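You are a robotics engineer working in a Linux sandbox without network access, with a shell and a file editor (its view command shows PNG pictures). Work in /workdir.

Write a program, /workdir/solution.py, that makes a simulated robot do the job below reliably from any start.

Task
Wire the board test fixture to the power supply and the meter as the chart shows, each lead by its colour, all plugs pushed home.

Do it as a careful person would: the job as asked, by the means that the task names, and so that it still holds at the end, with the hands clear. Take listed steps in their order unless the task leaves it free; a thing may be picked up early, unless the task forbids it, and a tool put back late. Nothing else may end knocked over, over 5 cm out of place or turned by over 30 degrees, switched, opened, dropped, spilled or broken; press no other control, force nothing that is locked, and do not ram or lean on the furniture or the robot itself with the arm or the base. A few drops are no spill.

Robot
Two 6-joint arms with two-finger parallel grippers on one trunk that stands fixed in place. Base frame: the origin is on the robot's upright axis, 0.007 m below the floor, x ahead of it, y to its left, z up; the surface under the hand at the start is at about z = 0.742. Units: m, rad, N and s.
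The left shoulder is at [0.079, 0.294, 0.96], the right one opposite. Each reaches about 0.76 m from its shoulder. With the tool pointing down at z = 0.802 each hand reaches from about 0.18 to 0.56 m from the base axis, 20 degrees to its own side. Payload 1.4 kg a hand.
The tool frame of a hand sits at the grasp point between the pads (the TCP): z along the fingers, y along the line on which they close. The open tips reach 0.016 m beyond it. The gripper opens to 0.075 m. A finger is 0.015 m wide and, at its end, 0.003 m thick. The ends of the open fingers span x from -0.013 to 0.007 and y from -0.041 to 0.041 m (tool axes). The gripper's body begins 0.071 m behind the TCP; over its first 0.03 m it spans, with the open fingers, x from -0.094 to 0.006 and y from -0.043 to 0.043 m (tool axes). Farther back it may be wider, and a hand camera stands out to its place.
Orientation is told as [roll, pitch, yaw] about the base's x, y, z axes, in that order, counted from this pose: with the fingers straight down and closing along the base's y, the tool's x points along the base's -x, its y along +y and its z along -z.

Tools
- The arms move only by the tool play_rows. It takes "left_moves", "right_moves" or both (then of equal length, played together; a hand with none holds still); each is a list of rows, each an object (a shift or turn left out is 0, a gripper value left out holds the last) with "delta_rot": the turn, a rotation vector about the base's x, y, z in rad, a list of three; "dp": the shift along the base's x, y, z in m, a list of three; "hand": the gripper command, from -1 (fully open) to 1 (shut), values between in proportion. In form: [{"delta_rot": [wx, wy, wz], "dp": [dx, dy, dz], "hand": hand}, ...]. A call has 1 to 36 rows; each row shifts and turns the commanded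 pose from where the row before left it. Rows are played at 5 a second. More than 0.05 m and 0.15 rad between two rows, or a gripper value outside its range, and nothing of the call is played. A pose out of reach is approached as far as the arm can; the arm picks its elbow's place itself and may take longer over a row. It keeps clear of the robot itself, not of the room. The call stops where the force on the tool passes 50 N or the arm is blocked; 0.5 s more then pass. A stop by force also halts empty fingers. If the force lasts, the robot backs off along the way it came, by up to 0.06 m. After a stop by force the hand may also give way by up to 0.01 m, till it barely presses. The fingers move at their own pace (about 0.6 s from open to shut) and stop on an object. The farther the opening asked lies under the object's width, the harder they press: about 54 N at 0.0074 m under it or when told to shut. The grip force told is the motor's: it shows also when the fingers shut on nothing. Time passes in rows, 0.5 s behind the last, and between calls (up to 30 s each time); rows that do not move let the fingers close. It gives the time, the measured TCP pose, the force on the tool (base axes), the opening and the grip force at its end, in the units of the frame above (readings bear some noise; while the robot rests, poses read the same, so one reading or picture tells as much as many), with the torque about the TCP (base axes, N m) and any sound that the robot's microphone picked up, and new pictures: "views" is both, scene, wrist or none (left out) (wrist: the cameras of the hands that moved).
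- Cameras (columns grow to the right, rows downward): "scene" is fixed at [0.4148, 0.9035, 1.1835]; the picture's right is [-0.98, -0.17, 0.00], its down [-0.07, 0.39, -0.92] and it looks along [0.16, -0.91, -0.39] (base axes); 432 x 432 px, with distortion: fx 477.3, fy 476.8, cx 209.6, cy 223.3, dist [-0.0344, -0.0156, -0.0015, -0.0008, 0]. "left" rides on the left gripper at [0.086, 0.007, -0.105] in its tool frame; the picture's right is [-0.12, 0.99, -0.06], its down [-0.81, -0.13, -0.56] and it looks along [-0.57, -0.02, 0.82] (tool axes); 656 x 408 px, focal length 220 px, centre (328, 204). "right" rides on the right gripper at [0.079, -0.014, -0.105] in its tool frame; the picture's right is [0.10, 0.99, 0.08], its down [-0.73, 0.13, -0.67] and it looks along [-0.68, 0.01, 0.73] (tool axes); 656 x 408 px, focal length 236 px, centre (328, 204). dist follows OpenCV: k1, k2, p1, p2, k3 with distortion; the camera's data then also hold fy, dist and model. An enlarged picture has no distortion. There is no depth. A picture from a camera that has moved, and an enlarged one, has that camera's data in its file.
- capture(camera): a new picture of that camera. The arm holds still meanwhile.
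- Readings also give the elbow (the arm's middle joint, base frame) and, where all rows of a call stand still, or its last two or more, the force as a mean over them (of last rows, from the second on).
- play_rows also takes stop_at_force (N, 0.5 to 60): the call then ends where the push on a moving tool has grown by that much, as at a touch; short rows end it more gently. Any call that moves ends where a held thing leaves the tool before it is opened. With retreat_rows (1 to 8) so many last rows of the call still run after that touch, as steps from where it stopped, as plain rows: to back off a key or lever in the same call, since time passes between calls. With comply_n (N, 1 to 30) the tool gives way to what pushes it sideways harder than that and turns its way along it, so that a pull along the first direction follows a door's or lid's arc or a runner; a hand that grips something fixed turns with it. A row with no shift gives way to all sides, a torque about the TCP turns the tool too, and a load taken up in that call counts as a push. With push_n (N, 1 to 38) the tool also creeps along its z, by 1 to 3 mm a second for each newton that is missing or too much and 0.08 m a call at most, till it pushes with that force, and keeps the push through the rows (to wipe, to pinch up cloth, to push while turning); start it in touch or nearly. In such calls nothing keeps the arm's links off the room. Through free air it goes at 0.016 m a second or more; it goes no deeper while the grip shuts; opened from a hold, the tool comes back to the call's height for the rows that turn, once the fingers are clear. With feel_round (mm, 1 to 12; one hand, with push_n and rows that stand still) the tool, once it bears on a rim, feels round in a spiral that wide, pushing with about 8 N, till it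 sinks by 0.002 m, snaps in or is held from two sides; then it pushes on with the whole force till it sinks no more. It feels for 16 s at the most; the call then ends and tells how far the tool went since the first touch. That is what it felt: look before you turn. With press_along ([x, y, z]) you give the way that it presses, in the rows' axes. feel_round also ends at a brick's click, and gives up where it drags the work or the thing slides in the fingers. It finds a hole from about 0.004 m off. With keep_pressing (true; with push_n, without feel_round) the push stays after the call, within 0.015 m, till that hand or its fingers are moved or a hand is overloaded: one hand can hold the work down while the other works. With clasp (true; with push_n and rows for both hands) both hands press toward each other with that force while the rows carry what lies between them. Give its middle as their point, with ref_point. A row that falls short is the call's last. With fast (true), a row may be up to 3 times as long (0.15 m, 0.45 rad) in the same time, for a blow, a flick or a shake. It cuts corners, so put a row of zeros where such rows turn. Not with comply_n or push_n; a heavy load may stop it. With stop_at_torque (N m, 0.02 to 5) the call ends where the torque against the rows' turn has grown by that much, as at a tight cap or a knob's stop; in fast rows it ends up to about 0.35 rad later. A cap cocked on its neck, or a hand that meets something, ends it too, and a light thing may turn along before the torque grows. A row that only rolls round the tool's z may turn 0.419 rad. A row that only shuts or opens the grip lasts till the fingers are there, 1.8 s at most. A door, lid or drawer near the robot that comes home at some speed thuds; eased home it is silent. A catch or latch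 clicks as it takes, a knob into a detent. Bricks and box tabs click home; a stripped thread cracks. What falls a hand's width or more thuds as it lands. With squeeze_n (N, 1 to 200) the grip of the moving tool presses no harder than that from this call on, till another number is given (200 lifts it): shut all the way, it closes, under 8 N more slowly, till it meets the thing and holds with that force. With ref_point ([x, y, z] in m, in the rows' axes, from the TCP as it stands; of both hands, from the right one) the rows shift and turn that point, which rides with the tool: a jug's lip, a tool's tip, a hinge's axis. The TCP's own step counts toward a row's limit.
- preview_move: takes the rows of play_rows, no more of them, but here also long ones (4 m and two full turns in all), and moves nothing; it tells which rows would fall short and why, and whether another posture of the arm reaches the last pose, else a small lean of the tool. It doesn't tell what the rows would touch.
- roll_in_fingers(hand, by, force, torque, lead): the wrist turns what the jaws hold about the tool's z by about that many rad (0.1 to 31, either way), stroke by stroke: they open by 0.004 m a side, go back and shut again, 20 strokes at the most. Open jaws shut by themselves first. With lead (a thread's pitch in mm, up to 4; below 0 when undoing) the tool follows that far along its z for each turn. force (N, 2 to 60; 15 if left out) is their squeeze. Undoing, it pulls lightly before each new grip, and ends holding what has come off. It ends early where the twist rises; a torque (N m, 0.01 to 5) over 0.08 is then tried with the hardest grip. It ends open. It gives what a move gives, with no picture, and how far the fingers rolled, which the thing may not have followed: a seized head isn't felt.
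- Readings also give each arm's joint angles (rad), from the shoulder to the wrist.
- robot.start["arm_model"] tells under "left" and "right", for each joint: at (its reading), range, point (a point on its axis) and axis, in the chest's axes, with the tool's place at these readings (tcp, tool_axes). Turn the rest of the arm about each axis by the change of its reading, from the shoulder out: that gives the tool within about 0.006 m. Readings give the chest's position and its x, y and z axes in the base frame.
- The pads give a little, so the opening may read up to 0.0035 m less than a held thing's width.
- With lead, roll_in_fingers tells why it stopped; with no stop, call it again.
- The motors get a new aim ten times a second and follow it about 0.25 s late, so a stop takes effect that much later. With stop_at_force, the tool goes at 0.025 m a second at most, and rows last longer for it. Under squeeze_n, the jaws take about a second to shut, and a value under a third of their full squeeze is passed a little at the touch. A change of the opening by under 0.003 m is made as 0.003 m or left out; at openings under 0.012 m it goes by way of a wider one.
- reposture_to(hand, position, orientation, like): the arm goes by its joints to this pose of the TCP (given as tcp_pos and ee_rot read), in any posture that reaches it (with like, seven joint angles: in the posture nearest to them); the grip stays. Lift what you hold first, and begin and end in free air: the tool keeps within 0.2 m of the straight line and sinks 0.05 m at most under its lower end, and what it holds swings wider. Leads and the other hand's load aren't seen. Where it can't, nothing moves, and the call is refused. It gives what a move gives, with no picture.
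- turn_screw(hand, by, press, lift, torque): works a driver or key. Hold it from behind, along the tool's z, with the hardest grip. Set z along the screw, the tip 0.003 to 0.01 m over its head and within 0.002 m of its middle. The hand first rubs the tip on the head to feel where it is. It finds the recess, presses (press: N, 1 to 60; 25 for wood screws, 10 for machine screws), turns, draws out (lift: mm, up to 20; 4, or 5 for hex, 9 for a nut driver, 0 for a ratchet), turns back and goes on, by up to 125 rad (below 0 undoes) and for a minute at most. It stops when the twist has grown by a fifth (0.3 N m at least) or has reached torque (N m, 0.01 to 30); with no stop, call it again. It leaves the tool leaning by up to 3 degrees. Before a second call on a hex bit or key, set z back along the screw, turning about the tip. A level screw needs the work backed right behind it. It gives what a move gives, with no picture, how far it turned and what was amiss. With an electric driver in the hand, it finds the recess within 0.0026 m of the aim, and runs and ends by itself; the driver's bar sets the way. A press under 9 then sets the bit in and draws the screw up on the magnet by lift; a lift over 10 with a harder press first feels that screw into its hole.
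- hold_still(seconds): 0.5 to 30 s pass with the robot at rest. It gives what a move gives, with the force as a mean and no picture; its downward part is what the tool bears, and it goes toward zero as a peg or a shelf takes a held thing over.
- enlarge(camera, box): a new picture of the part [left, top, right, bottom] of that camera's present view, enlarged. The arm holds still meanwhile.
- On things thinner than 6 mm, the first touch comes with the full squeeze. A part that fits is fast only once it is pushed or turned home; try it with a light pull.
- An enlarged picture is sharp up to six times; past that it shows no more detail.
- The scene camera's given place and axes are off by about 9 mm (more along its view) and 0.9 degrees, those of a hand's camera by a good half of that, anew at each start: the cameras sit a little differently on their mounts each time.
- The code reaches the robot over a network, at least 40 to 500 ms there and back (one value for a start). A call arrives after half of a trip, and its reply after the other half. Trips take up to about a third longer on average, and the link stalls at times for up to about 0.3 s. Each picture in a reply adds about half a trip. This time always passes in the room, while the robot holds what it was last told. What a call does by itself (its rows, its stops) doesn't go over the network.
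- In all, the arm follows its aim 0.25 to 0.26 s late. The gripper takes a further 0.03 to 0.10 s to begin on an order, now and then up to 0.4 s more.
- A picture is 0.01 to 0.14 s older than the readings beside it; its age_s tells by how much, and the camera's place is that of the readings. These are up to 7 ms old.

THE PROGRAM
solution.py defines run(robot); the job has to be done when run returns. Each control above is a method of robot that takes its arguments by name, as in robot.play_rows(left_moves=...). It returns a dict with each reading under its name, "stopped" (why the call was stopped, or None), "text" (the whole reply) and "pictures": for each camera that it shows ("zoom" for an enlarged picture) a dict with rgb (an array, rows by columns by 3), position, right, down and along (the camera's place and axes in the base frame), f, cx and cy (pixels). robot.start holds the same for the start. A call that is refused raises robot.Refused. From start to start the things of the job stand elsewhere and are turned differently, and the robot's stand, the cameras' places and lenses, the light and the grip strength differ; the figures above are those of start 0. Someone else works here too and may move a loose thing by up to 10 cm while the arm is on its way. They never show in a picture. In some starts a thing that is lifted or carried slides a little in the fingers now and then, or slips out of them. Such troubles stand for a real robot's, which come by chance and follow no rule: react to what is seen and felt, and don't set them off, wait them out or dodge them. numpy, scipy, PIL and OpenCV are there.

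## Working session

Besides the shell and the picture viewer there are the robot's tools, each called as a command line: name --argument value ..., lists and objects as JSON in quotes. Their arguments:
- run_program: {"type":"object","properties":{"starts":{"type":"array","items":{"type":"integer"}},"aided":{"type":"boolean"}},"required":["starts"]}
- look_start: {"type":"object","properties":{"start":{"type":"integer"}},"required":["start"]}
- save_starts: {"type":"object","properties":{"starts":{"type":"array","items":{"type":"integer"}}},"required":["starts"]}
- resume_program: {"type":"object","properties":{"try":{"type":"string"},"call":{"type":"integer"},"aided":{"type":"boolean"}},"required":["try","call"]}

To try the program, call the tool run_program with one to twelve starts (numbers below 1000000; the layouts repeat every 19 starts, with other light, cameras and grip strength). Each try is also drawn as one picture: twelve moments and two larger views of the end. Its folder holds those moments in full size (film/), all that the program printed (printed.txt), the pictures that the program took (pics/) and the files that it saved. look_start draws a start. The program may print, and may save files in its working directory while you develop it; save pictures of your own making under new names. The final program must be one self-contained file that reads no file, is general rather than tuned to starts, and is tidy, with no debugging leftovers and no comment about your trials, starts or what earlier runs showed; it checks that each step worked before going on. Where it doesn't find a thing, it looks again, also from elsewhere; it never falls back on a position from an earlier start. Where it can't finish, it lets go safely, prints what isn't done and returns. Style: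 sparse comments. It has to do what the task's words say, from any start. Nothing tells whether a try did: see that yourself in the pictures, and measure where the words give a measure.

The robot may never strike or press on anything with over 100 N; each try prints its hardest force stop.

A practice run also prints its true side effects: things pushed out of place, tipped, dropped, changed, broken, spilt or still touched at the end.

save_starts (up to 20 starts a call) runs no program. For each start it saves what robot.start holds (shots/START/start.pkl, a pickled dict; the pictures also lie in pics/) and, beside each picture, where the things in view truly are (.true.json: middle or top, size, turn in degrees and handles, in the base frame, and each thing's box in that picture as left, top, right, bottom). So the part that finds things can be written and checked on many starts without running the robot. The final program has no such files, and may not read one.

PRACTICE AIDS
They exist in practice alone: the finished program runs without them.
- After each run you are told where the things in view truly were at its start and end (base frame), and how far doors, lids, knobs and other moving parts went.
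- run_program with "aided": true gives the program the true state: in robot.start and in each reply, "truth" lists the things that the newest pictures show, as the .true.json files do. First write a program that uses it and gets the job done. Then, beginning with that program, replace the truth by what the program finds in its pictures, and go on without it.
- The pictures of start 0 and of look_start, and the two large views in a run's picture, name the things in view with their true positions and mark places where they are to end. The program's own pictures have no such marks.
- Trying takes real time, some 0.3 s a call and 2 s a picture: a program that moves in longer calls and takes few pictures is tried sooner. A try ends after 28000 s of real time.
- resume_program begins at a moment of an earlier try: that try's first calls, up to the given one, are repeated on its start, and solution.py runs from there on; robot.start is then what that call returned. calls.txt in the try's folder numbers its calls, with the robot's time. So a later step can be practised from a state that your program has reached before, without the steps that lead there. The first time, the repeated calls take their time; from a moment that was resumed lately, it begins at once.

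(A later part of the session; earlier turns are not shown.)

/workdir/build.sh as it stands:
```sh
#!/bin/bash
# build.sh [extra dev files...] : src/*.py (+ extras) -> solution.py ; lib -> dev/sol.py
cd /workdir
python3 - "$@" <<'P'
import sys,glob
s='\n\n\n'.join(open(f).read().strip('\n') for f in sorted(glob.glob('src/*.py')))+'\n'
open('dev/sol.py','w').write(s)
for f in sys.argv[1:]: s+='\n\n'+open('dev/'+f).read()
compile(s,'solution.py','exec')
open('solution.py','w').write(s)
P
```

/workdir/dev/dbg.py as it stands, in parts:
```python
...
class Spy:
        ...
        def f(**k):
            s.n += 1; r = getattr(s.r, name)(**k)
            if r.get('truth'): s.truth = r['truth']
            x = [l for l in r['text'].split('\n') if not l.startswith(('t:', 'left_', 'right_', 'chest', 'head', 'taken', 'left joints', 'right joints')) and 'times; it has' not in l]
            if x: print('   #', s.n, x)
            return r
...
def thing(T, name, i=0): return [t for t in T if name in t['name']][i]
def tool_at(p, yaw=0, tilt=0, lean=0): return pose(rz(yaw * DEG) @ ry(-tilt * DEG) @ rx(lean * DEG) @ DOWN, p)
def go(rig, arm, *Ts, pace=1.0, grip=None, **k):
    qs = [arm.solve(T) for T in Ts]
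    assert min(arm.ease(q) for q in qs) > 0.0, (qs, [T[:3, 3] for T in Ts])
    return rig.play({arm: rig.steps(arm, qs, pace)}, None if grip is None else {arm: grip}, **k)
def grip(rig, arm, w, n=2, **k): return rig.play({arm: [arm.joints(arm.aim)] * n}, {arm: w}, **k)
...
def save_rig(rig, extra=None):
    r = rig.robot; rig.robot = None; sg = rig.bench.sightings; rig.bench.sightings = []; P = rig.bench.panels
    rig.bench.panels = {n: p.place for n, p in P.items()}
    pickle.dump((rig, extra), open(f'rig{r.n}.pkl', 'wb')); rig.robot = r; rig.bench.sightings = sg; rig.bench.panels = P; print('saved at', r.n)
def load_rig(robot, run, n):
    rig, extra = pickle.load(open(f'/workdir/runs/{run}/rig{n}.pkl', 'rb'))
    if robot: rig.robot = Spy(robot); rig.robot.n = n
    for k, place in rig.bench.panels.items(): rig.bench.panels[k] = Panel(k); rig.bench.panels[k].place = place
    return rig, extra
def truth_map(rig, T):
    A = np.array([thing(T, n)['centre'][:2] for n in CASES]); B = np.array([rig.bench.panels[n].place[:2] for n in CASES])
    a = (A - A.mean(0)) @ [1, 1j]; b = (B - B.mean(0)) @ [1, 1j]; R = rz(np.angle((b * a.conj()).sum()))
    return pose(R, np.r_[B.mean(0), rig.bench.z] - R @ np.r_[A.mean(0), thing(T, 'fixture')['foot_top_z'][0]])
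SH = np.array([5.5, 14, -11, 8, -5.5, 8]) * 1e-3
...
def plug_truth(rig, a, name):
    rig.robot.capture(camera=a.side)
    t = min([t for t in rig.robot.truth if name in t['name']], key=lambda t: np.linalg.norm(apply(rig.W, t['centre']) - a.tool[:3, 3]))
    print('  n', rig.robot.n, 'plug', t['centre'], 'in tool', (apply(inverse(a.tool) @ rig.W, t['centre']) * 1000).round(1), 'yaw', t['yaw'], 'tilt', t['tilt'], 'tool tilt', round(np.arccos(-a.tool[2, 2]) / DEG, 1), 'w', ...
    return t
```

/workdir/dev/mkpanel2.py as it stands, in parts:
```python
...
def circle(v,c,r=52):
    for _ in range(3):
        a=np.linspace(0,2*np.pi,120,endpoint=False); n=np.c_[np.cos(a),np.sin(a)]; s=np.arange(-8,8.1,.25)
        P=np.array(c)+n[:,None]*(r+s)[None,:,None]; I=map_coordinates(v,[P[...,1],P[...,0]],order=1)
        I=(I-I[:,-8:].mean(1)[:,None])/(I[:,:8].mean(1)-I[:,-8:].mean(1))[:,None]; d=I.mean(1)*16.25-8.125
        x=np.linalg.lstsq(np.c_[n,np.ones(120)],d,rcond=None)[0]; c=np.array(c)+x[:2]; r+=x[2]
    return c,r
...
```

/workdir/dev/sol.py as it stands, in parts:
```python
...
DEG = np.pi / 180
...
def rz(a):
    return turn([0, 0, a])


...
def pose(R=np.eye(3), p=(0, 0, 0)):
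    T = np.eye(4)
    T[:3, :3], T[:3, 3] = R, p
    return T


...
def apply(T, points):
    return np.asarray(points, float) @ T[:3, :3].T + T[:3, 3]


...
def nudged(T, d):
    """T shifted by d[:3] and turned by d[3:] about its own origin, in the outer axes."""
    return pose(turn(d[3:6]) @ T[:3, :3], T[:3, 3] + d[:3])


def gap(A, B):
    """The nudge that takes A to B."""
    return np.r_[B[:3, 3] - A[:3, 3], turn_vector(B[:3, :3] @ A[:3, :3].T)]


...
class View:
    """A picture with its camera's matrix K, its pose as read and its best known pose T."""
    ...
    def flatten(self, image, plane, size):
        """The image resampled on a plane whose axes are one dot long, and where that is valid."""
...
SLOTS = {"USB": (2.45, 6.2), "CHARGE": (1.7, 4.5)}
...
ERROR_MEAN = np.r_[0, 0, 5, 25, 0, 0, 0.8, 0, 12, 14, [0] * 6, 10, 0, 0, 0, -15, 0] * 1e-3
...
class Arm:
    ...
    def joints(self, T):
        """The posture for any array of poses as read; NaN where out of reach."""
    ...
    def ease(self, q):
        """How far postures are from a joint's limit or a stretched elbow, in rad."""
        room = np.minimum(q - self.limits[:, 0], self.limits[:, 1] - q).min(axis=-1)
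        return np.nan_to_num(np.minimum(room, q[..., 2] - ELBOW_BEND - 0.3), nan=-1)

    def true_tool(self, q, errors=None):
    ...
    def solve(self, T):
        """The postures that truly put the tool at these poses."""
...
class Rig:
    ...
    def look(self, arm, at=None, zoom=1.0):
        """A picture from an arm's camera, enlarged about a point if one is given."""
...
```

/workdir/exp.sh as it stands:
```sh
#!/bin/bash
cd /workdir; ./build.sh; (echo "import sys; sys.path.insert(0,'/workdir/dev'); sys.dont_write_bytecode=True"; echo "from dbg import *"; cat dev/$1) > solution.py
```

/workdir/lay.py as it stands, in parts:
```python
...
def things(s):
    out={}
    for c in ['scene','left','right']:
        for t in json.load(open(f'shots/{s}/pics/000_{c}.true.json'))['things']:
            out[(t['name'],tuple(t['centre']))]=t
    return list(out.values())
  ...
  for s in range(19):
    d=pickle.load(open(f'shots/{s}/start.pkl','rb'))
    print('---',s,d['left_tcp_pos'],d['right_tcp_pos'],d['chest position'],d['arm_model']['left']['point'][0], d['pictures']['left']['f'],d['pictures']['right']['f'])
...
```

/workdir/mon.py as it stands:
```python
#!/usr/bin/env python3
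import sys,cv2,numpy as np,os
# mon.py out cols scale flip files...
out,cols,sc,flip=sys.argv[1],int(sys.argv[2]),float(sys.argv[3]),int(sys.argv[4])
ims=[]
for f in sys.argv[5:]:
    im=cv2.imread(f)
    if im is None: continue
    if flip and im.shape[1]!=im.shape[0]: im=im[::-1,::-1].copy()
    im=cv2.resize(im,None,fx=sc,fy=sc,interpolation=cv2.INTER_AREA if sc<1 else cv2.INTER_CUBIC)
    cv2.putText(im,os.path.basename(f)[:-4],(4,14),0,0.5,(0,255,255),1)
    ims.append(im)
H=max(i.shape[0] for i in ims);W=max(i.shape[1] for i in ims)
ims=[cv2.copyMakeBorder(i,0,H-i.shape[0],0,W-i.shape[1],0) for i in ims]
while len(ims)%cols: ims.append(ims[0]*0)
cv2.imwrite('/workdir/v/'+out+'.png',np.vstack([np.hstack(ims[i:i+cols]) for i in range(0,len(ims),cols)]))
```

```bash
cd /workdir/runs/008_start10; head -c 1500 printed.txt; ls film; ../../mon.py a 3 1 1 pics/048_zoom.png pics/059_zoom.png pics/061_right.png pics/084_right.png pics/088_zoom.png film/11_*.png
```

```text
[array([ 0.3129,  0.2029, -1.5708]), array([ 0.3357,  0.0216, -1.6581]), array([ 0.3018, -0.1413, -1.4835])] [0.5713 0.5998] 7.20747709274292
[0.6 0.7 0.8 0.4 0.7 0.8 0.8 0.8 0.7 0.7 0.6 0.7 0.6 0.4 0.8 0.3 0.4 0.7 0.4 0.4] 0.7266017512572843 1.0490538559757017 [array([ 0.3224,  0.1986, -1.5827]), array([ 0.3389,  0.0117, -1.6574]), array([ 0.2982, -0.1598, -1.4948])] 49.519211530685425
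[ -7.7  -4.3  12.   31.9 -20.1 -48.9   0.8  -0.1  10.8  14.2  -3.3  -2.5   0.9   2.3  -1.8   2.1  18.6  -0.2   1.    1.8 -15.8   1.1]
[  0.4   2.5   4.5 -38.7 -16.1 -72.6   0.6  -0.7   8.7  14.2   9.8  -5.9  -0.3  -2.9   1.6  -0.6   1.3   0.2   2.7  -5.8 -13.7  -1.1]
[[ 1.     -0.0024  0.      0.0065]
 [ 0.0024  1.      0.     -0.0003]
 [ 0.      0.      1.      0.0016]
 [ 0.      0.      0.      1.    ]]
saved at 43
0.004 [ 7.622  23.3644] [-2.3  0.6  1.3]
0.002 [ 5.9957 21.3008] [-1.3  1.6 -0.3]
0 [ 4.3953 19.6986] [-2.9  0.1  1.7]
-0.002 [ 2.5954 17.8977] [-1.8  1.1  1.2]
-0.004 [ 2.4954 17.7976] [-1.6  0.   2.4]
-0.006 [ 2.586  17.5304] [ 0.9 -0.6  2.7]
  n 56 plug [0.292, -0.399, 0.731] in tool [ 3.8  1.4 16.1] yaw 87.0 tilt 90 tool tilt 30.5 w 0.0099 F [-0.06  0.47  2.02] 57.3
  n 58 plug [0.295, -0.4, 0.762] in tool [ 3.6  1.4 16.8] yaw 87.0 tilt 89 tool tilt 29.7 w 0.0099 F [ 2.9 -1.2 -2.1] 56.9
saved at 59
  n 61 plug [0.345, -0.429, 0.769] in tool [5.6 1.6 7.6] yaw 89.0 tilt 48 tool tilt 46.7 w 0.0102 F [ 1.3 -0.9 -1.7] 57.7
0.008 43.51565191445261 [ 0.7 -0.3  2. ]
0.011 39.39357827300_0s.png
01_5s.png
02_18s.png
03_23s.png
04_37s.png
05_42s.png
06_56s.png
07_63s.png
08_75s.png
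09_81s.png
10_91s.png
11_96s.png[ WARN:0@0.009] global loadsave.cpp:275 findDecoder imread_('pics/048_zoom.png'): can't open/read file: check file path/integrity
[ WARN:0@0.021] global loadsave.cpp:275 findDecoder imread_('pics/061_right.png'): can't open/read file: check file path/integrity
[ WARN:0@0.031] global loadsave.cpp:275 findDecoder imread_('pics/088_zoom.png'): can't open/read file: check file path/integrity
```

View /workdir/v/a.png

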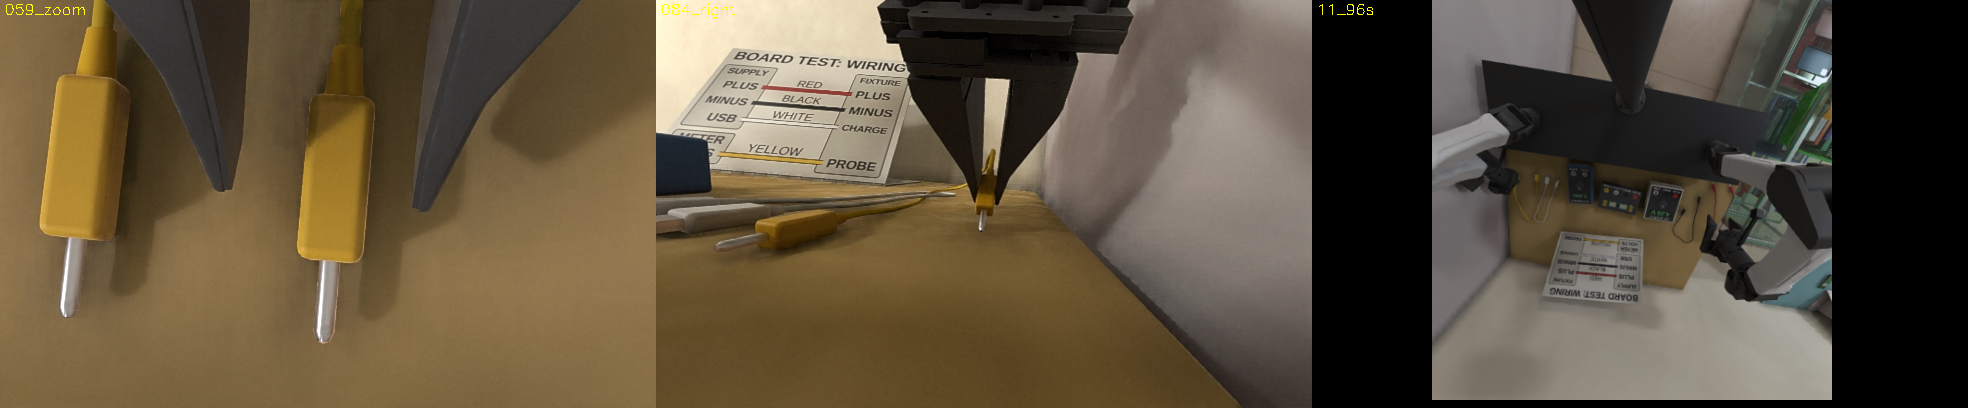

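```bash
cd /workdir/dev; cat > t6.py <<'E'
from dbg import *
import sys; sys.path.insert(0,'..')
import os; os.chdir('..'); import lay
rig,_=load_rig(None,'008_start10',59); R=rig.arms[1]
q1=R.solve(tool_at([.36,-.43,rig.bench.z+.05],0,48)); print((R.true_tool(np.linspace(R.q,q1,9))[:,2,3]-rig.bench.z)*1000)
ims=[]
for s in (0,1,2,5,6,10,11,12,14,15,16,17):
    d=pickle.load(open(f'shots/{s}/start.pkl','rb')); z=thing(lay.things(s),'fixture')['foot_top_z'][0]
    dot=.004; plane=np.array([[0,-dot,0,1.2],[-dot,0,0,.9],[0,0,1,z],[0,0,0,1]]); out=np.zeros((350,480,3),np.uint8)
    for c in('scene','left','right'):
        v=View(d['pictures'][c]); f,m=v.flatten(v.rgb,plane,(480,350))
        if c=='right': m[:,:225]=0
        out[m]=f[m]
    out=out[:,:,::-1].copy()
    for x in range(0,350,25):
        for y in range(0,480,25): cv2.circle(out,(y,x),3 if (x,y)==(300,225) else 1,(0,255,255),-1)
    cv2.putText(out,str(s),(5,25),0,1,(0,255,255),2); ims.append(out)
cv2.imwrite('v/a.png',np.vstack([np.hstack(ims[i:i+4]) for i in(0,4,8)]))
E
python3 t6.py
```

```text
[49.8649 28.7767 13.2217  3.7213  0.5831  3.8919 13.5069 29.0667 50.0002]
```

View /workdir/v/a.png

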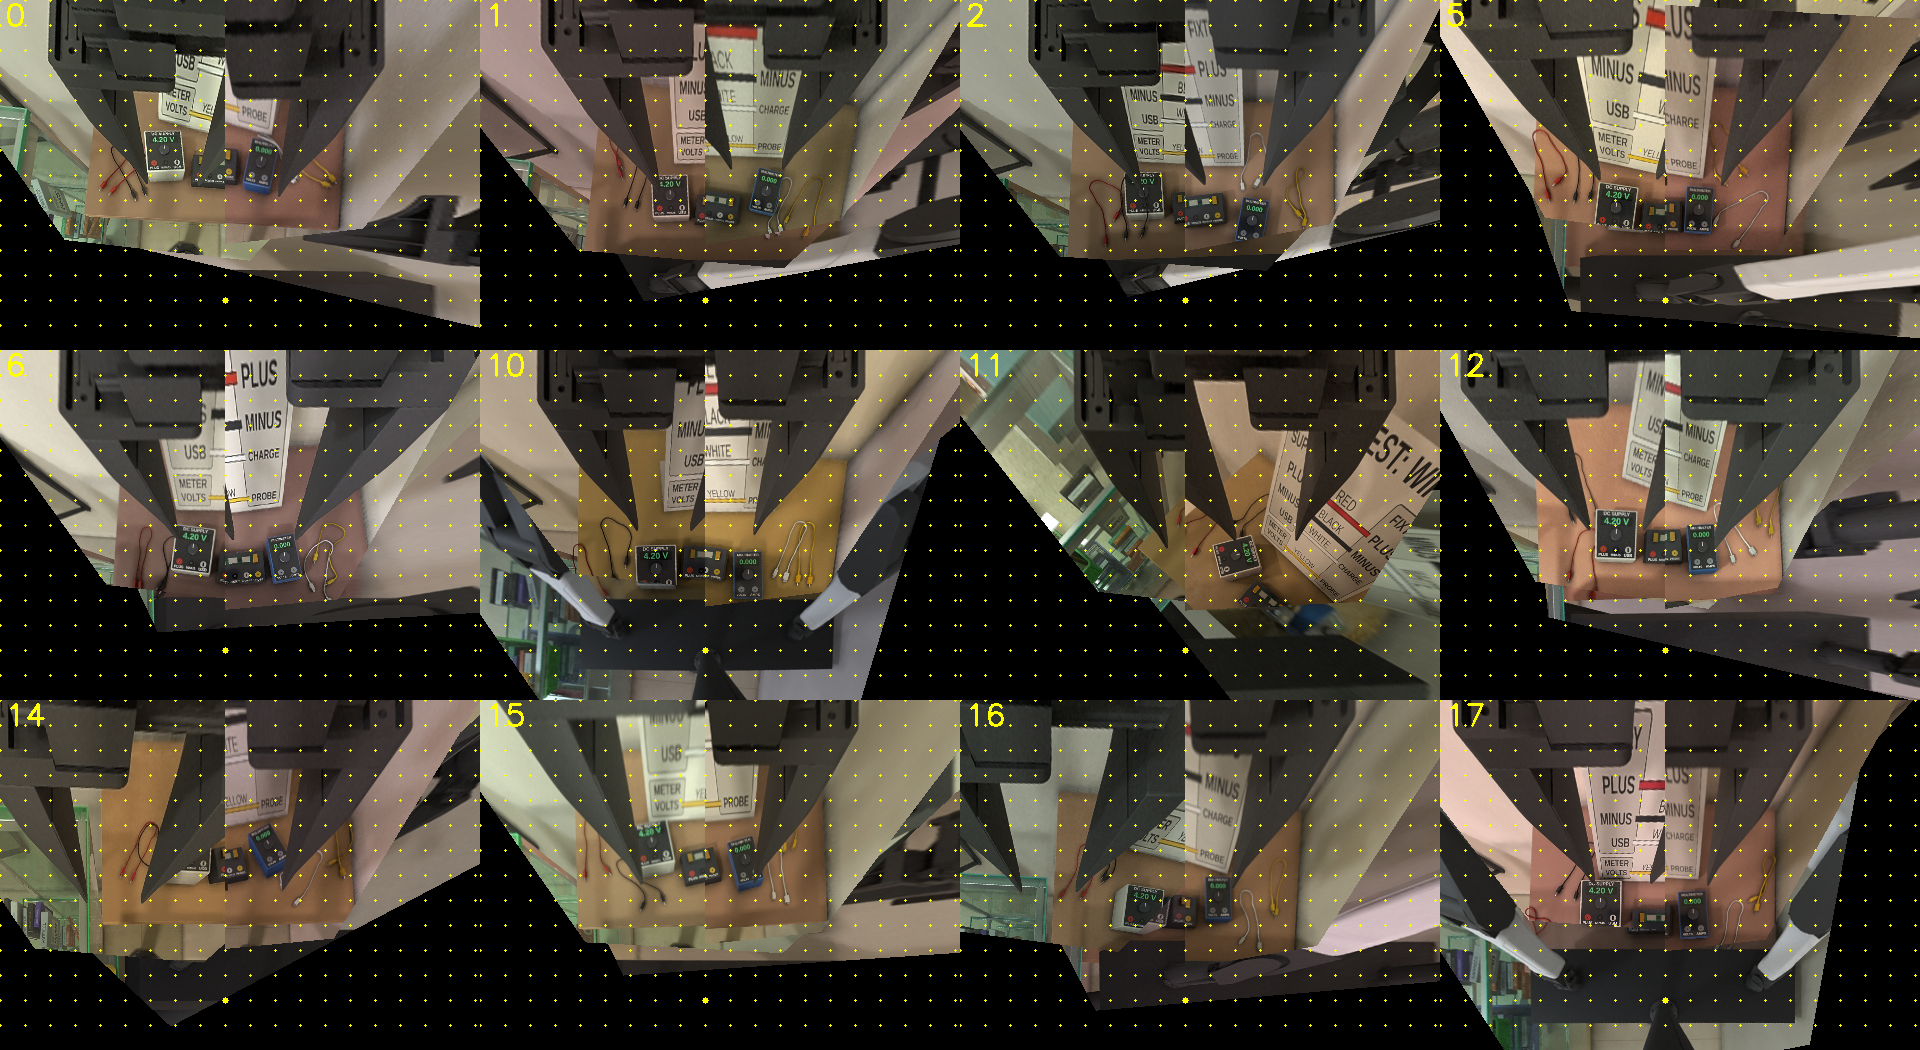

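```bash
cd /workdir/dev; cat >> dbg.py <<'E'
def line(rig, a, T, pace=1.0, grip=None, **k):
    A = a.true_tool(a.joints(a.aim)); g = gap(A, T)
    return go(rig, a, *[nudged(A, g * s) for s in np.linspace(0, 1, 9)[1:]], pace=pace, grip=grip, **k)
E
cat > e3.py <<'E'
G=pose(p=[-0.001,0,-0.011])
def run(robot):
    rig,T0=load_rig(robot,'008_start10',59)
    L,R=rig.arms; z=rig.bench.z
    p=np.array([0.45,-0.44,z+0.05])
    line(rig,R,tool_at([.33,-.42,z+.05],0,0)@G)
    line(rig,R,tool_at(p,0,49)@G); plug_truth(rig,R,'yellow plug')
    for h in np.arange(0.012,0.05,0.003):
        go(rig,R,tool_at(p-[0,0,h],0,49)@G); print(h,(apply(R.tool,[0.001,0,.011])[2]-z)*1000,R.force)
        if R.force[2]>4: break
    plug_truth(rig,R,'yellow plug'); rig.look(R,apply(R.tool,[.01,0,.02]),4)
    grip(rig,R,0,4,squeeze_n=4); plug_truth(rig,R,'yellow plug')
    for k in range(1,7):
        go(rig,R,tool_at(p-[0.007*k,0,h+0.001*k],0,49)@G); plug_truth(rig,R,'yellow plug')
    grip(rig,R,0,4,squeeze_n=200)
    line(rig,R,tool_at(p+[0,0,.05],0,25)@G); plug_truth(rig,R,'yellow plug'); rig.look(R,apply(R.tool,[.01,0,.02]),4); save_rig(rig,T0)
E
../exp.sh e3.py
```

```text
(no output)
```

resume_program --try "008_start10" --call 59 --aided true

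```text
start 10: the program ran to its end; ended at 96 s after 29 calls; force stops 0; side effects: tr yellow lead a is still touched; picture: runs/009_start10/film.png
truly, at the start (base frame, m): red test lead middle [0.335, 0.491, 0.726]; red plug middle [0.215, 0.41, 0.731], turned 125.0 degrees; black test lead middle [0.442, 0.354, 0.728]; black plug middle [0.354, 0.314, 0.731], turned 79.0 degrees; black plug middle [0.284, 0.366, 0.731], turned 97.0 degrees; white test lead middle [0.431, -0.331, 0.728]; white plug middle [0.304, -0.31, 0.73], turned 77.0 degrees; white plug middle [0.315, -0.269, 0.729], turned 70.0 degrees; yellow test lead middle [0.424, -0.383, 0.729]; yellow plug middle [0.292, -0.4, 0.731], turned 87.0 degrees; yellow plug middle [0.294, -0.356, 0.731], turned 87.0 degrees; bench power supply middle [0.316, 0.198, 0.753], turned -91.0 degrees; bench meter middle [0.291, -0.16, 0.749], turned -86.0 degrees; board test fixture middle [0.333, 0.011, 0.744], turned -95.0 degrees; wiring chart middle [0.644, -0.043, 0.855], turned -88.0 degrees
truly, at the end (base frame, m): red test lead middle [0.335, 0.491, 0.726]; red plug middle [0.215, 0.41, 0.731], turned 125.0 degrees; red plug middle [0.212, 0.493, 0.731], turned 129.0 degrees; black test lead middle [0.442, 0.354, 0.728]; black plug middle [0.354, 0.314, 0.731], turned 79.0 degrees; black plug middle [0.284, 0.366, 0.731], turned 97.0 degrees; white test lead middle [0.432, -0.327, 0.729]; white plug middle [0.304, -0.311, 0.73], turned 75.0 degrees; white plug middle [0.315, -0.269, 0.729], turned 70.0 degrees; yellow test lead middle [0.467, -0.37, 0.774]; yellow plug middle [0.441, -0.442, 0.822], turned 90.0 degrees; yellow plug middle [0.295, -0.346, 0.731], turned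 94.0 degrees; bench power supply middle [0.316, 0.198, 0.753], turned -91.0 degrees; bench meter middle [0.291, -0.16, 0.749], turned -86.0 degrees; board test fixture middle [0.333, 0.011, 0.744], turned -95.0 degrees; wiring chart middle [0.644, -0.043, 0.855], turned -88.0 degrees
  n 62 plug [0.446, -0.44, 0.775] in tool [ 2.5  2.1 14.2] yaw 90.0 tilt 11 tool tilt 48.8 w 0.0099 F [ 0.2 -0.3  1.4] 57.0
0.012 41.555093461450475 [-0.9 -0.2  1.6]
0.015 37.59553770423385 [0.6 0.5 1.2]
0.018 33.47452250626659 [-0.2  0.2  1. ]
0.020999999999999998 30.136555100237384 [-0.9  0.6  0.8]
0.023999999999999997 28.795140708882784 [0.2 0.5 2.5]
0.026999999999999996 28.61139101921517 [-0.8  0.5  4.1]
  n 69 plug [0.447, -0.441, 0.75] in tool [ 2.6  1.8 14.6] yaw 90.0 tilt 11 tool tilt 49.3 w 0.0099 F [-0.8  0.5  4.1] 57.3
  n 72 plug [0.448, -0.441, 0.75] in tool [ 2.6  1.5 15. ] yaw 90.0 tilt 10 tool tilt 49.6 w 0.0106 F [-0.3   0.08  1.87] 6.9
  n 74 plug [0.445, -0.442, 0.75] in tool [ 2.6  1.2 14.9] yaw 90.0 tilt 10 tool tilt 50.4 w 0.0106 F [1.4 0.5 1.3] 6.9
  n 76 plug [0.441, -0.442, 0.751] in tool [ 2.2  1.3 14. ] yaw 90.0 tilt 9 tool tilt 51.1 w 0.0109 F [1.7 0.3 0.2] 6.8
  n 78 plug [0.437, -0.442, 0.751] in tool [ 1.7  2.  14.2] yaw 90.0 tilt 7 tool tilt 51.7 w 0.0109 F [ 3.7 -0.7  0.5] 6.6
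  n 80 plug [0.432, -0.443, 0.751] in tool [ 1.3  1.8 14.3] yaw 90.0 tilt 6 tool tilt 52.1 w 0.0109 F [ 2.4 -0.2  0.2] 6.6
  n 82 plug [0.427, -0.443, 0.751] in tool [ 0.7  1.9 14.8] yaw 90.0 tilt 3 tool tilt 52.4 w 0.0109 F [ 3.2 -0.4  0.7] 6.9
  n 84 plug [0.422, -0.444, 0.751] in tool [ 0.1  1.4 15.1] yaw 90.0 tilt 1 tool tilt 52.6 w 0.0109 F [2.4 0.2 0.3] 7.0
  n 87 plug [0.441, -0.442, 0.822] in tool [ 3.3 -0.4 15.5] yaw 90.0 tilt 27 tool tilt 25.8 w 0.0099 F [-3.5  1.9 -0.8] 57.0
saved at 88
```

```bash
cd /workdir/dev; cat > t7.py <<'E'
from dbg import *
import sys; sys.path.insert(0,'/workdir')
import os; os.chdir('..'); import lay
rig,_=load_rig(None,'008_start10',59); G=pose(p=[-0.001,0,-0.011])
for a in rig.arms: a.errors=ERROR_MEAN
def rng_(ok,al): return f'{al[ok].min():3d}..{al[ok].max():3d}' if ok.any() else '   --   '
al=np.arange(-50,71,5)
for s in range(19):
    T=lay.things(s); o=[]
    for n,lab,arms in(('supply','PLUS',[0]),('supply','USB',[0,1]),('fixture','MINUS',[0]),('fixture','CHARGE',[0,1]),('fixture','PROBE',[1]),('meter','VOLTS',[1])):
        t=thing(T,n); P=rig.bench.panels[n]; p=np.r_[t['centre'][:2],t['foot_top_z'][0]+P.size[2]+0.02]+rz(t['yaw']*DEG)@P.sockets[lab]
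        for i in arms:
            a=rig.arms[i]; yaws=[t['yaw'],t['yaw']+180] if lab in SLOTS else range(-180,180,15)
            if lab in SLOTS: yaws=[yaws[i]]
            ok=a.ease(a.solve(np.array([[tool_at(p,y,x)@G for y in yaws] for x in al]))).max(1)>0.05
            o.append(f'{lab[:3]}{a.side[0]} '+rng_(ok&((al>=0)|(lab in SLOTS)),al))
    o2=[]
    for t in sorted(T,key=lambda t:t['name']):
        if 'plug' in t['name']:
            a=rig.arms[t['name'][0] in 'wy']; ok=a.ease(a.solve(np.array([tool_at(t['centre'],t['yaw']-90,x)@G for x in al])))>0.05
            o2.append(str(al[ok].min()) if ok.any() and al[ok].min()>0 else '.' if ok.any() else 'X')
    print(f'{s:2d}',' '.join(o),'|',*o2)
E
python3 t7.py
```

```text
 0 PLUl   0.. 70 USBl -10.. 70 USBr  65.. 70 MINl   0.. 70 CHAl  15.. 70 CHAr  15.. 70 PROr   0.. 70 VOLr   0.. 70 | . . . . . . . .
 1 PLUl   0.. 70 USBl -35.. 70 USBr   0.. 70 MINl   0.. 70 CHAl -10.. 70 CHAr -35.. 70 PROr   0.. 70 VOLr   0.. 70 | . . . . . . . .
 2 PLUl   0.. 70 USBl -35.. 70 USBr   0.. 70 MINl   0.. 70 CHAl   0.. 70 CHAr -45.. 70 PROr   0.. 70 VOLr   0.. 70 | . . . . . . . .
 3 PLUl   0.. 70 USBl -20.. 70 USBr  45.. 70 MINl   0.. 70 CHAl  15.. 70 CHAr   5.. 70 PROr   0.. 70 VOLr   0.. 70 | . 15 . . . . . .
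 4 PLUl   0.. 70 USBl -50.. 60 USBr  20.. 70 MINl   0.. 70 CHAl -30.. 70 CHAr -20.. 70 PROr   0.. 70 VOLr   0.. 70 | . . . . . . . .
 5 PLUl   0.. 70 USBl -50.. 70 USBr  10.. 70 MINl   0.. 70 CHAl -25.. 70 CHAr -25.. 70 PROr   0.. 70 VOLr   0.. 70 | . . . . . . . .
 6 PLUl   0.. 70 USBl -40.. 70 USBr   0.. 70 MINl   0.. 70 CHAl -10.. 70 CHAr -40.. 70 PROr   0.. 70 VOLr   0.. 70 | . . . . . . . .
 7 PLUl   0.. 70 USBl -50.. 70 USBr  25.. 70 MINl   0.. 70 CHAl -20.. 70 CHAr -20.. 70 PROr   0.. 70 VOLr   0.. 70 | . . . . . . . .
 8 PLUl   0.. 70 USBl -25.. 70 USBr  45.. 70 MINl   0.. 70 CHAl  10.. 70 CHAr  -5.. 70 PROr   0.. 70 VOLr   0.. 70 | . . . . . . . .
 9 PLUl   0.. 70 USBl -40.. 60 USBr  40.. 70 MINl   0.. 70 CHAl  15.. 70 CHAr  -5.. 70 PROr   0.. 70 VOLr   0.. 70 | . . . . . 10 . .
10 PLUl   0.. 70 USBl -50.. 70 USBr  10.. 70 MINl   0.. 70 CHAl -25.. 70 CHAr -25.. 70 PROr   0.. 70 VOLr   0.. 70 | . . . . . . .
11 PLUl  25.. 70 USBl    --    USBr -35.. 50 MINl  30.. 70 CHAl  50.. 70 CHAr -50.. 40 PROr   0.. 40 VOLr   0.. 55 | 60 55 5 10
12 PLUl   0.. 70 USBl -45.. 70 USBr  20.. 70 MINl   0.. 70 CHAl -10.. 70 CHAr -20.. 70 PROr   0.. 70 VOLr   0.. 70 | . . . . . . . .
13 PLUl   0.. 70 USBl -50.. 70 USBr   0.. 70 MINl   0.. 70 CHAl -15.. 70 CHAr -35.. 70 PROr   0.. 70 VOLr   0.. 70 | . . . . . . . .
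14 PLUl   0.. 70 USBl -25.. 70 USBr  40.. 70 MINl   0.. 70 CHAl  20.. 70 CHAr  10.. 70 PROr   0.. 70 VOLr   0.. 70 | . . . . . . . .
15 PLUl   0.. 70 USBl   0.. 70 USBr  65.. 70 MINl   0.. 70 CHAl  15.. 70 CHAr   5.. 70 PROr   0.. 70 VOLr   0.. 70 | . . . . . . 10 10
16 PLUl   0.. 70 USBl -50.. 55 USBr  20.. 70 MINl   0.. 70 CHAl -25.. 70 CHAr -20.. 70 PROr   0.. 70 VOLr   0.. 70 | . . . . . . . .
17 PLUl   0.. 70 USBl -50.. 60 USBr  25.. 70 MINl   0.. 70 CHAl -30.. 70 CHAr -20.. 70 PROr   0.. 70 VOLr   0.. 70 | . . . . .
18 PLUl   0.. 70 USBl -45.. 70 USBr  15.. 70 MINl   0.. 70 CHAl -10.. 70 CHAr -30.. 70 PROr   0.. 70 VOLr   0.. 70 | . . . . . . . .
```

```bash
cd /workdir && ls -la . src dev runs && cat build.sh exp.sh && cat src/00_head.py src/10_geom.py src/20_view.py
```

```text
.:
total 60
drwxr-xr-x  9 agent agent 4096 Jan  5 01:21 .
drwxr-xr-x 22 root  root  4096 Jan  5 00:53 ..
-rwxr-xr-x  1 agent agent  392 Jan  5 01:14 build.sh
drwxr-xr-x  2 agent agent 4096 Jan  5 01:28 dev
-rwxr-xr-x  1 agent agent  174 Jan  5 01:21 exp.sh
-rw-r--r--  1 agent agent  948 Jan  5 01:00 lay.py
-rwxr-xr-x  1 agent agent  791 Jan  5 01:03 mon.py
drwxr-xr-x  2 agent agent 4096 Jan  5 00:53 pics
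drwxr-xr-x 11 agent agent 4096 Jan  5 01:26 runs
drwxr-xr-x 21 agent agent 4096 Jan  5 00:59 shots
-rw-r--r--  1 agent agent  969 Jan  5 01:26 solution.py
drwxr-xr-x  2 agent agent 4096 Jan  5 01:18 src
drwxr-xr-x  3 agent agent 4096 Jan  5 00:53 start0
-rw-r--r--  1 agent agent  880 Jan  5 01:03 t1.py
drwxr-xr-x  2 agent agent 4096 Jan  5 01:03 v

dev:
total 85280
drwxr-xr-x 2 agent agent     4096 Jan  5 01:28 .
drwxr-xr-x 9 agent agent     4096 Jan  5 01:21 ..
-rw-r--r-- 1 agent agent     4374 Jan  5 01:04 base.py
-rw-r--r-- 1 agent agent     4562 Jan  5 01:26 dbg.py
-rw-r--r-- 1 agent agent     1463 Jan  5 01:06 e1.py
-rw-r--r-- 1 agent agent     1770 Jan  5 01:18 e2.py
-rw-r--r-- 1 agent agent      875 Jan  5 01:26 e3.py
-rw-r--r-- 1 agent agent     4553 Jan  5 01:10 mkpanel.py
-rw-r--r-- 1 agent agent     1925 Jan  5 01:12 mkpanel2.py
-rw-r--r-- 1 agent agent     1969 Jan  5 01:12 mkpanel3.py
-rw-r--r-- 1 agent agent 40879740 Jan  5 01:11 panels.pkl
-rw-r--r-- 1 agent agent 46270749 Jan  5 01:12 panels2.pkl
-rw-r--r-- 1 agent agent    41619 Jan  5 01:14 poses.pkl
-rw-r--r-- 1 agent agent     9114 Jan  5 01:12 prints.py
-rw-r--r-- 1 agent agent    34726 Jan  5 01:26 sol.py
-rw-r--r-- 1 agent agent      860 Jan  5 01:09 t2.py
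-rw-r--r-- 1 agent agent     1799 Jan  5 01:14 t3.py
-rw-r--r-- 1 agent agent     1789 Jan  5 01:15 t4.py
-rw-r--r-- 1 agent agent      786 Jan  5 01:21 t5.py
-rw-r--r-- 1 agent agent     1005 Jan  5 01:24 t6.py
-rw-r--r-- 1 agent agent     1379 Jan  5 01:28 t7.py

runs:
total 44
drwxr-xr-x 11 agent agent 4096 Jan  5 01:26 .
drwxr-xr-x  9 agent agent 4096 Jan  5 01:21 ..
drwxr-xr-x  3 agent agent 4096 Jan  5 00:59 002_start1
drwxr-xr-x  4 agent agent 4096 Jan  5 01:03 003_start10
drwxr-xr-x  4 agent agent 4096 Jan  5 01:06 004_start12
drwxr-xr-x  4 agent agent 4096 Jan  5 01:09 005_start13
drwxr-xr-x  4 agent agent 4096 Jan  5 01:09 005_start5
drwxr-xr-x  4 agent agent 4096 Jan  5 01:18 006_start12
drwxr-xr-x  4 agent agent 4096 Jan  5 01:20 007_start12
drwxr-xr-x  4 agent agent 4096 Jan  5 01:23 008_start10
drwxr-xr-x  4 agent agent 4096 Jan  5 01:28 009_start10

src:
total 60
drwxr-xr-x 2 agent agent 4096 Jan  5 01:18 .
drwxr-xr-x 9 agent agent 4096 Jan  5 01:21 ..
-rw-r--r-- 1 agent agent  366 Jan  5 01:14 00_head.py
-rw-r--r-- 1 agent agent 1170 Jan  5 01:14 10_geom.py
-rw-r--r-- 1 agent agent 9114 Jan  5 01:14 15_prints.py
-rw-r--r-- 1 agent agent 2592 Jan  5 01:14 20_view.py
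-rw-r--r-- 1 agent agent 7766 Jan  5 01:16 30_panel.py
-rw-r--r-- 1 agent agent 5323 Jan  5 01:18 40_arm.py
-rw-r--r-- 1 agent agent 4959 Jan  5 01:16 50_bench.py
-rw-r--r-- 1 agent agent 3422 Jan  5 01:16 60_rig.py
#!/bin/bash
# build.sh [extra dev files...] : src/*.py (+ extras) -> solution.py ; lib -> dev/sol.py
cd /workdir
python3 - "$@" <<'P'
import sys,glob
s='\n\n\n'.join(open(f).read().strip('\n') for f in sorted(glob.glob('src/*.py')))+'\n'
open('dev/sol.py','w').write(s)
for f in sys.argv[1:]: s+='\n\n'+open('dev/'+f).read()
compile(s,'solution.py','exec')
open('solution.py','w').write(s)
P
#!/bin/bash
cd /workdir; ./build.sh; (echo "import sys; sys.path.insert(0,'/workdir/dev'); sys.dont_write_bytecode=True"; echo "from dbg import *"; cat dev/$1) > solution.py
"""Wire the board test fixture to the power supply and the meter."""
import base64
import itertools
import zlib

import cv2
import numpy as np
from scipy.ndimage import map_coordinates
from scipy.optimize import least_squares
from scipy.spatial.transform import Rotation

MM = 0.001
DEG = np.pi / 180
UP = np.array([0.0, 0.0, 1.0])
DOWN = np.diag([-1.0, 1.0, -1.0])
# ---------------------------------------------------------------- geometry

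def unit(v):
    v = np.asarray(v, float)
    return v / np.linalg.norm(v, axis=-1, keepdims=True)


def turn(v):
    return cv2.Rodrigues(np.array(v, float))[0]


def turn_vector(R):
    return Rotation.from_matrix(R[:3, :3]).as_rotvec()


def rx(a):
    return turn([a, 0, 0])


def ry(a):
    return turn([0, a, 0])


def rz(a):
    return turn([0, 0, a])


def wrap(a):
    return (a + np.pi) % (2 * np.pi) - np.pi


def heading(v):
    return np.arctan2(v[1], v[0])


def pose(R=np.eye(3), p=(0, 0, 0)):
    T = np.eye(4)
    T[:3, :3], T[:3, 3] = R, p
    return T


def inverse(T):
    return pose(T[:3, :3].T, -T[:3, :3].T @ T[:3, 3])


def apply(T, points):
    return np.asarray(points, float) @ T[:3, :3].T + T[:3, 3]


def shifted(T, d):
    return pose(T[:3, :3], T[:3, 3] + d)


def nudged(T, d):
    """T shifted by d[:3] and turned by d[3:] about its own origin, in the outer axes."""
    return pose(turn(d[3:6]) @ T[:3, :3], T[:3, 3] + d[:3])


def gap(A, B):
    """The nudge that takes A to B."""
    return np.r_[B[:3, 3] - A[:3, 3], turn_vector(B[:3, :3] @ A[:3, :3].T)]
# ---------------------------------------------------------------- pictures

class View:
    """A picture with its camera's matrix K, its pose as read and its best known pose T."""

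    def __init__(self, picture):
        self.rgb = picture["rgb"]
        self.grey = self.rgb.max(axis=2).astype(np.float32)
        self.size = np.array(self.grey.shape[::-1])
        self.f = picture["f"]
        self.K = np.array([[self.f, 0, picture["cx"] - 0.5], [0, self.f, picture["cy"] - 0.5], [0, 0, 1]])
        axes = np.c_[picture["right"], picture["down"], picture["along"]]
        self.read = pose(Rotation.from_matrix(axes).as_matrix(), picture["position"])
        self.T = self.read

    def project(self, points, T=None):
        x = apply(inverse(self.T if T is None else T), points) @ self.K.T
        return x[..., :2] / np.maximum(x[..., 2:], 1e-4)

    def rays(self, pixels):
        pixels = np.asarray(pixels, float)
        x = np.concatenate([pixels, np.ones(pixels.shape[:-1] + (1,))], axis=-1)
        return unit(x @ np.linalg.inv(self.K).T @ self.T[:3, :3].T)

    def at_height(self, pixels, z):
        d = self.rays(pixels)
        return self.T[:3, 3] + d * (z - self.T[2, 3]) / d[..., 2:]

    def shows(self, points, margin=0):
        uv = self.project(points)
        return ((uv >= margin) & (uv <= self.size - 1 - margin)).all(axis=-1)

    def homography(self, plane):
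        return self.K @ (inverse(self.T) @ plane)[:3, [0, 1, 3]]

    def flatten(self, image, plane, size):
        """The image resampled on a plane whose axes are one dot long, and where that is valid."""
        H = self.homography(plane)
        flags = cv2.WARP_INVERSE_MAP | cv2.INTER_LINEAR
        flat = cv2.warpPerspective(image, H, size, flags=flags, borderMode=cv2.BORDER_REPLICATE)
        valid = cv2.warpPerspective(np.full(self.grey.shape, 255, np.uint8), H, size, flags=flags) == 255
        depth = H[2, 0] * np.arange(size[0]) + H[2, 1] * np.arange(size[1])[:, None] + H[2, 2]
        return flat, valid & (depth > 0.02)


def blur(image, sigma):
    return cv2.GaussianBlur(image, (0, 0), sigma)


def summit(scores):
    """The highest inner score and its place to a fraction of a dot."""
    scores = np.nan_to_num(scores, nan=0, posinf=0, neginf=0)
    _, best, _, (x, y) = cv2.minMaxLoc(scores)
    if not (0 < x < scores.shape[1] - 1 and 0 < y < scores.shape[0] - 1):
        return 0.0, np.array([x, y], float)
    fine = [0.5 * (a - c) / (a - 2 * b + c - 1e-9) for a, b, c in (scores[y, x - 1:x + 2], scores[y - 1:y + 2, x])]
    return best, np.array([x, y]) + fine
```

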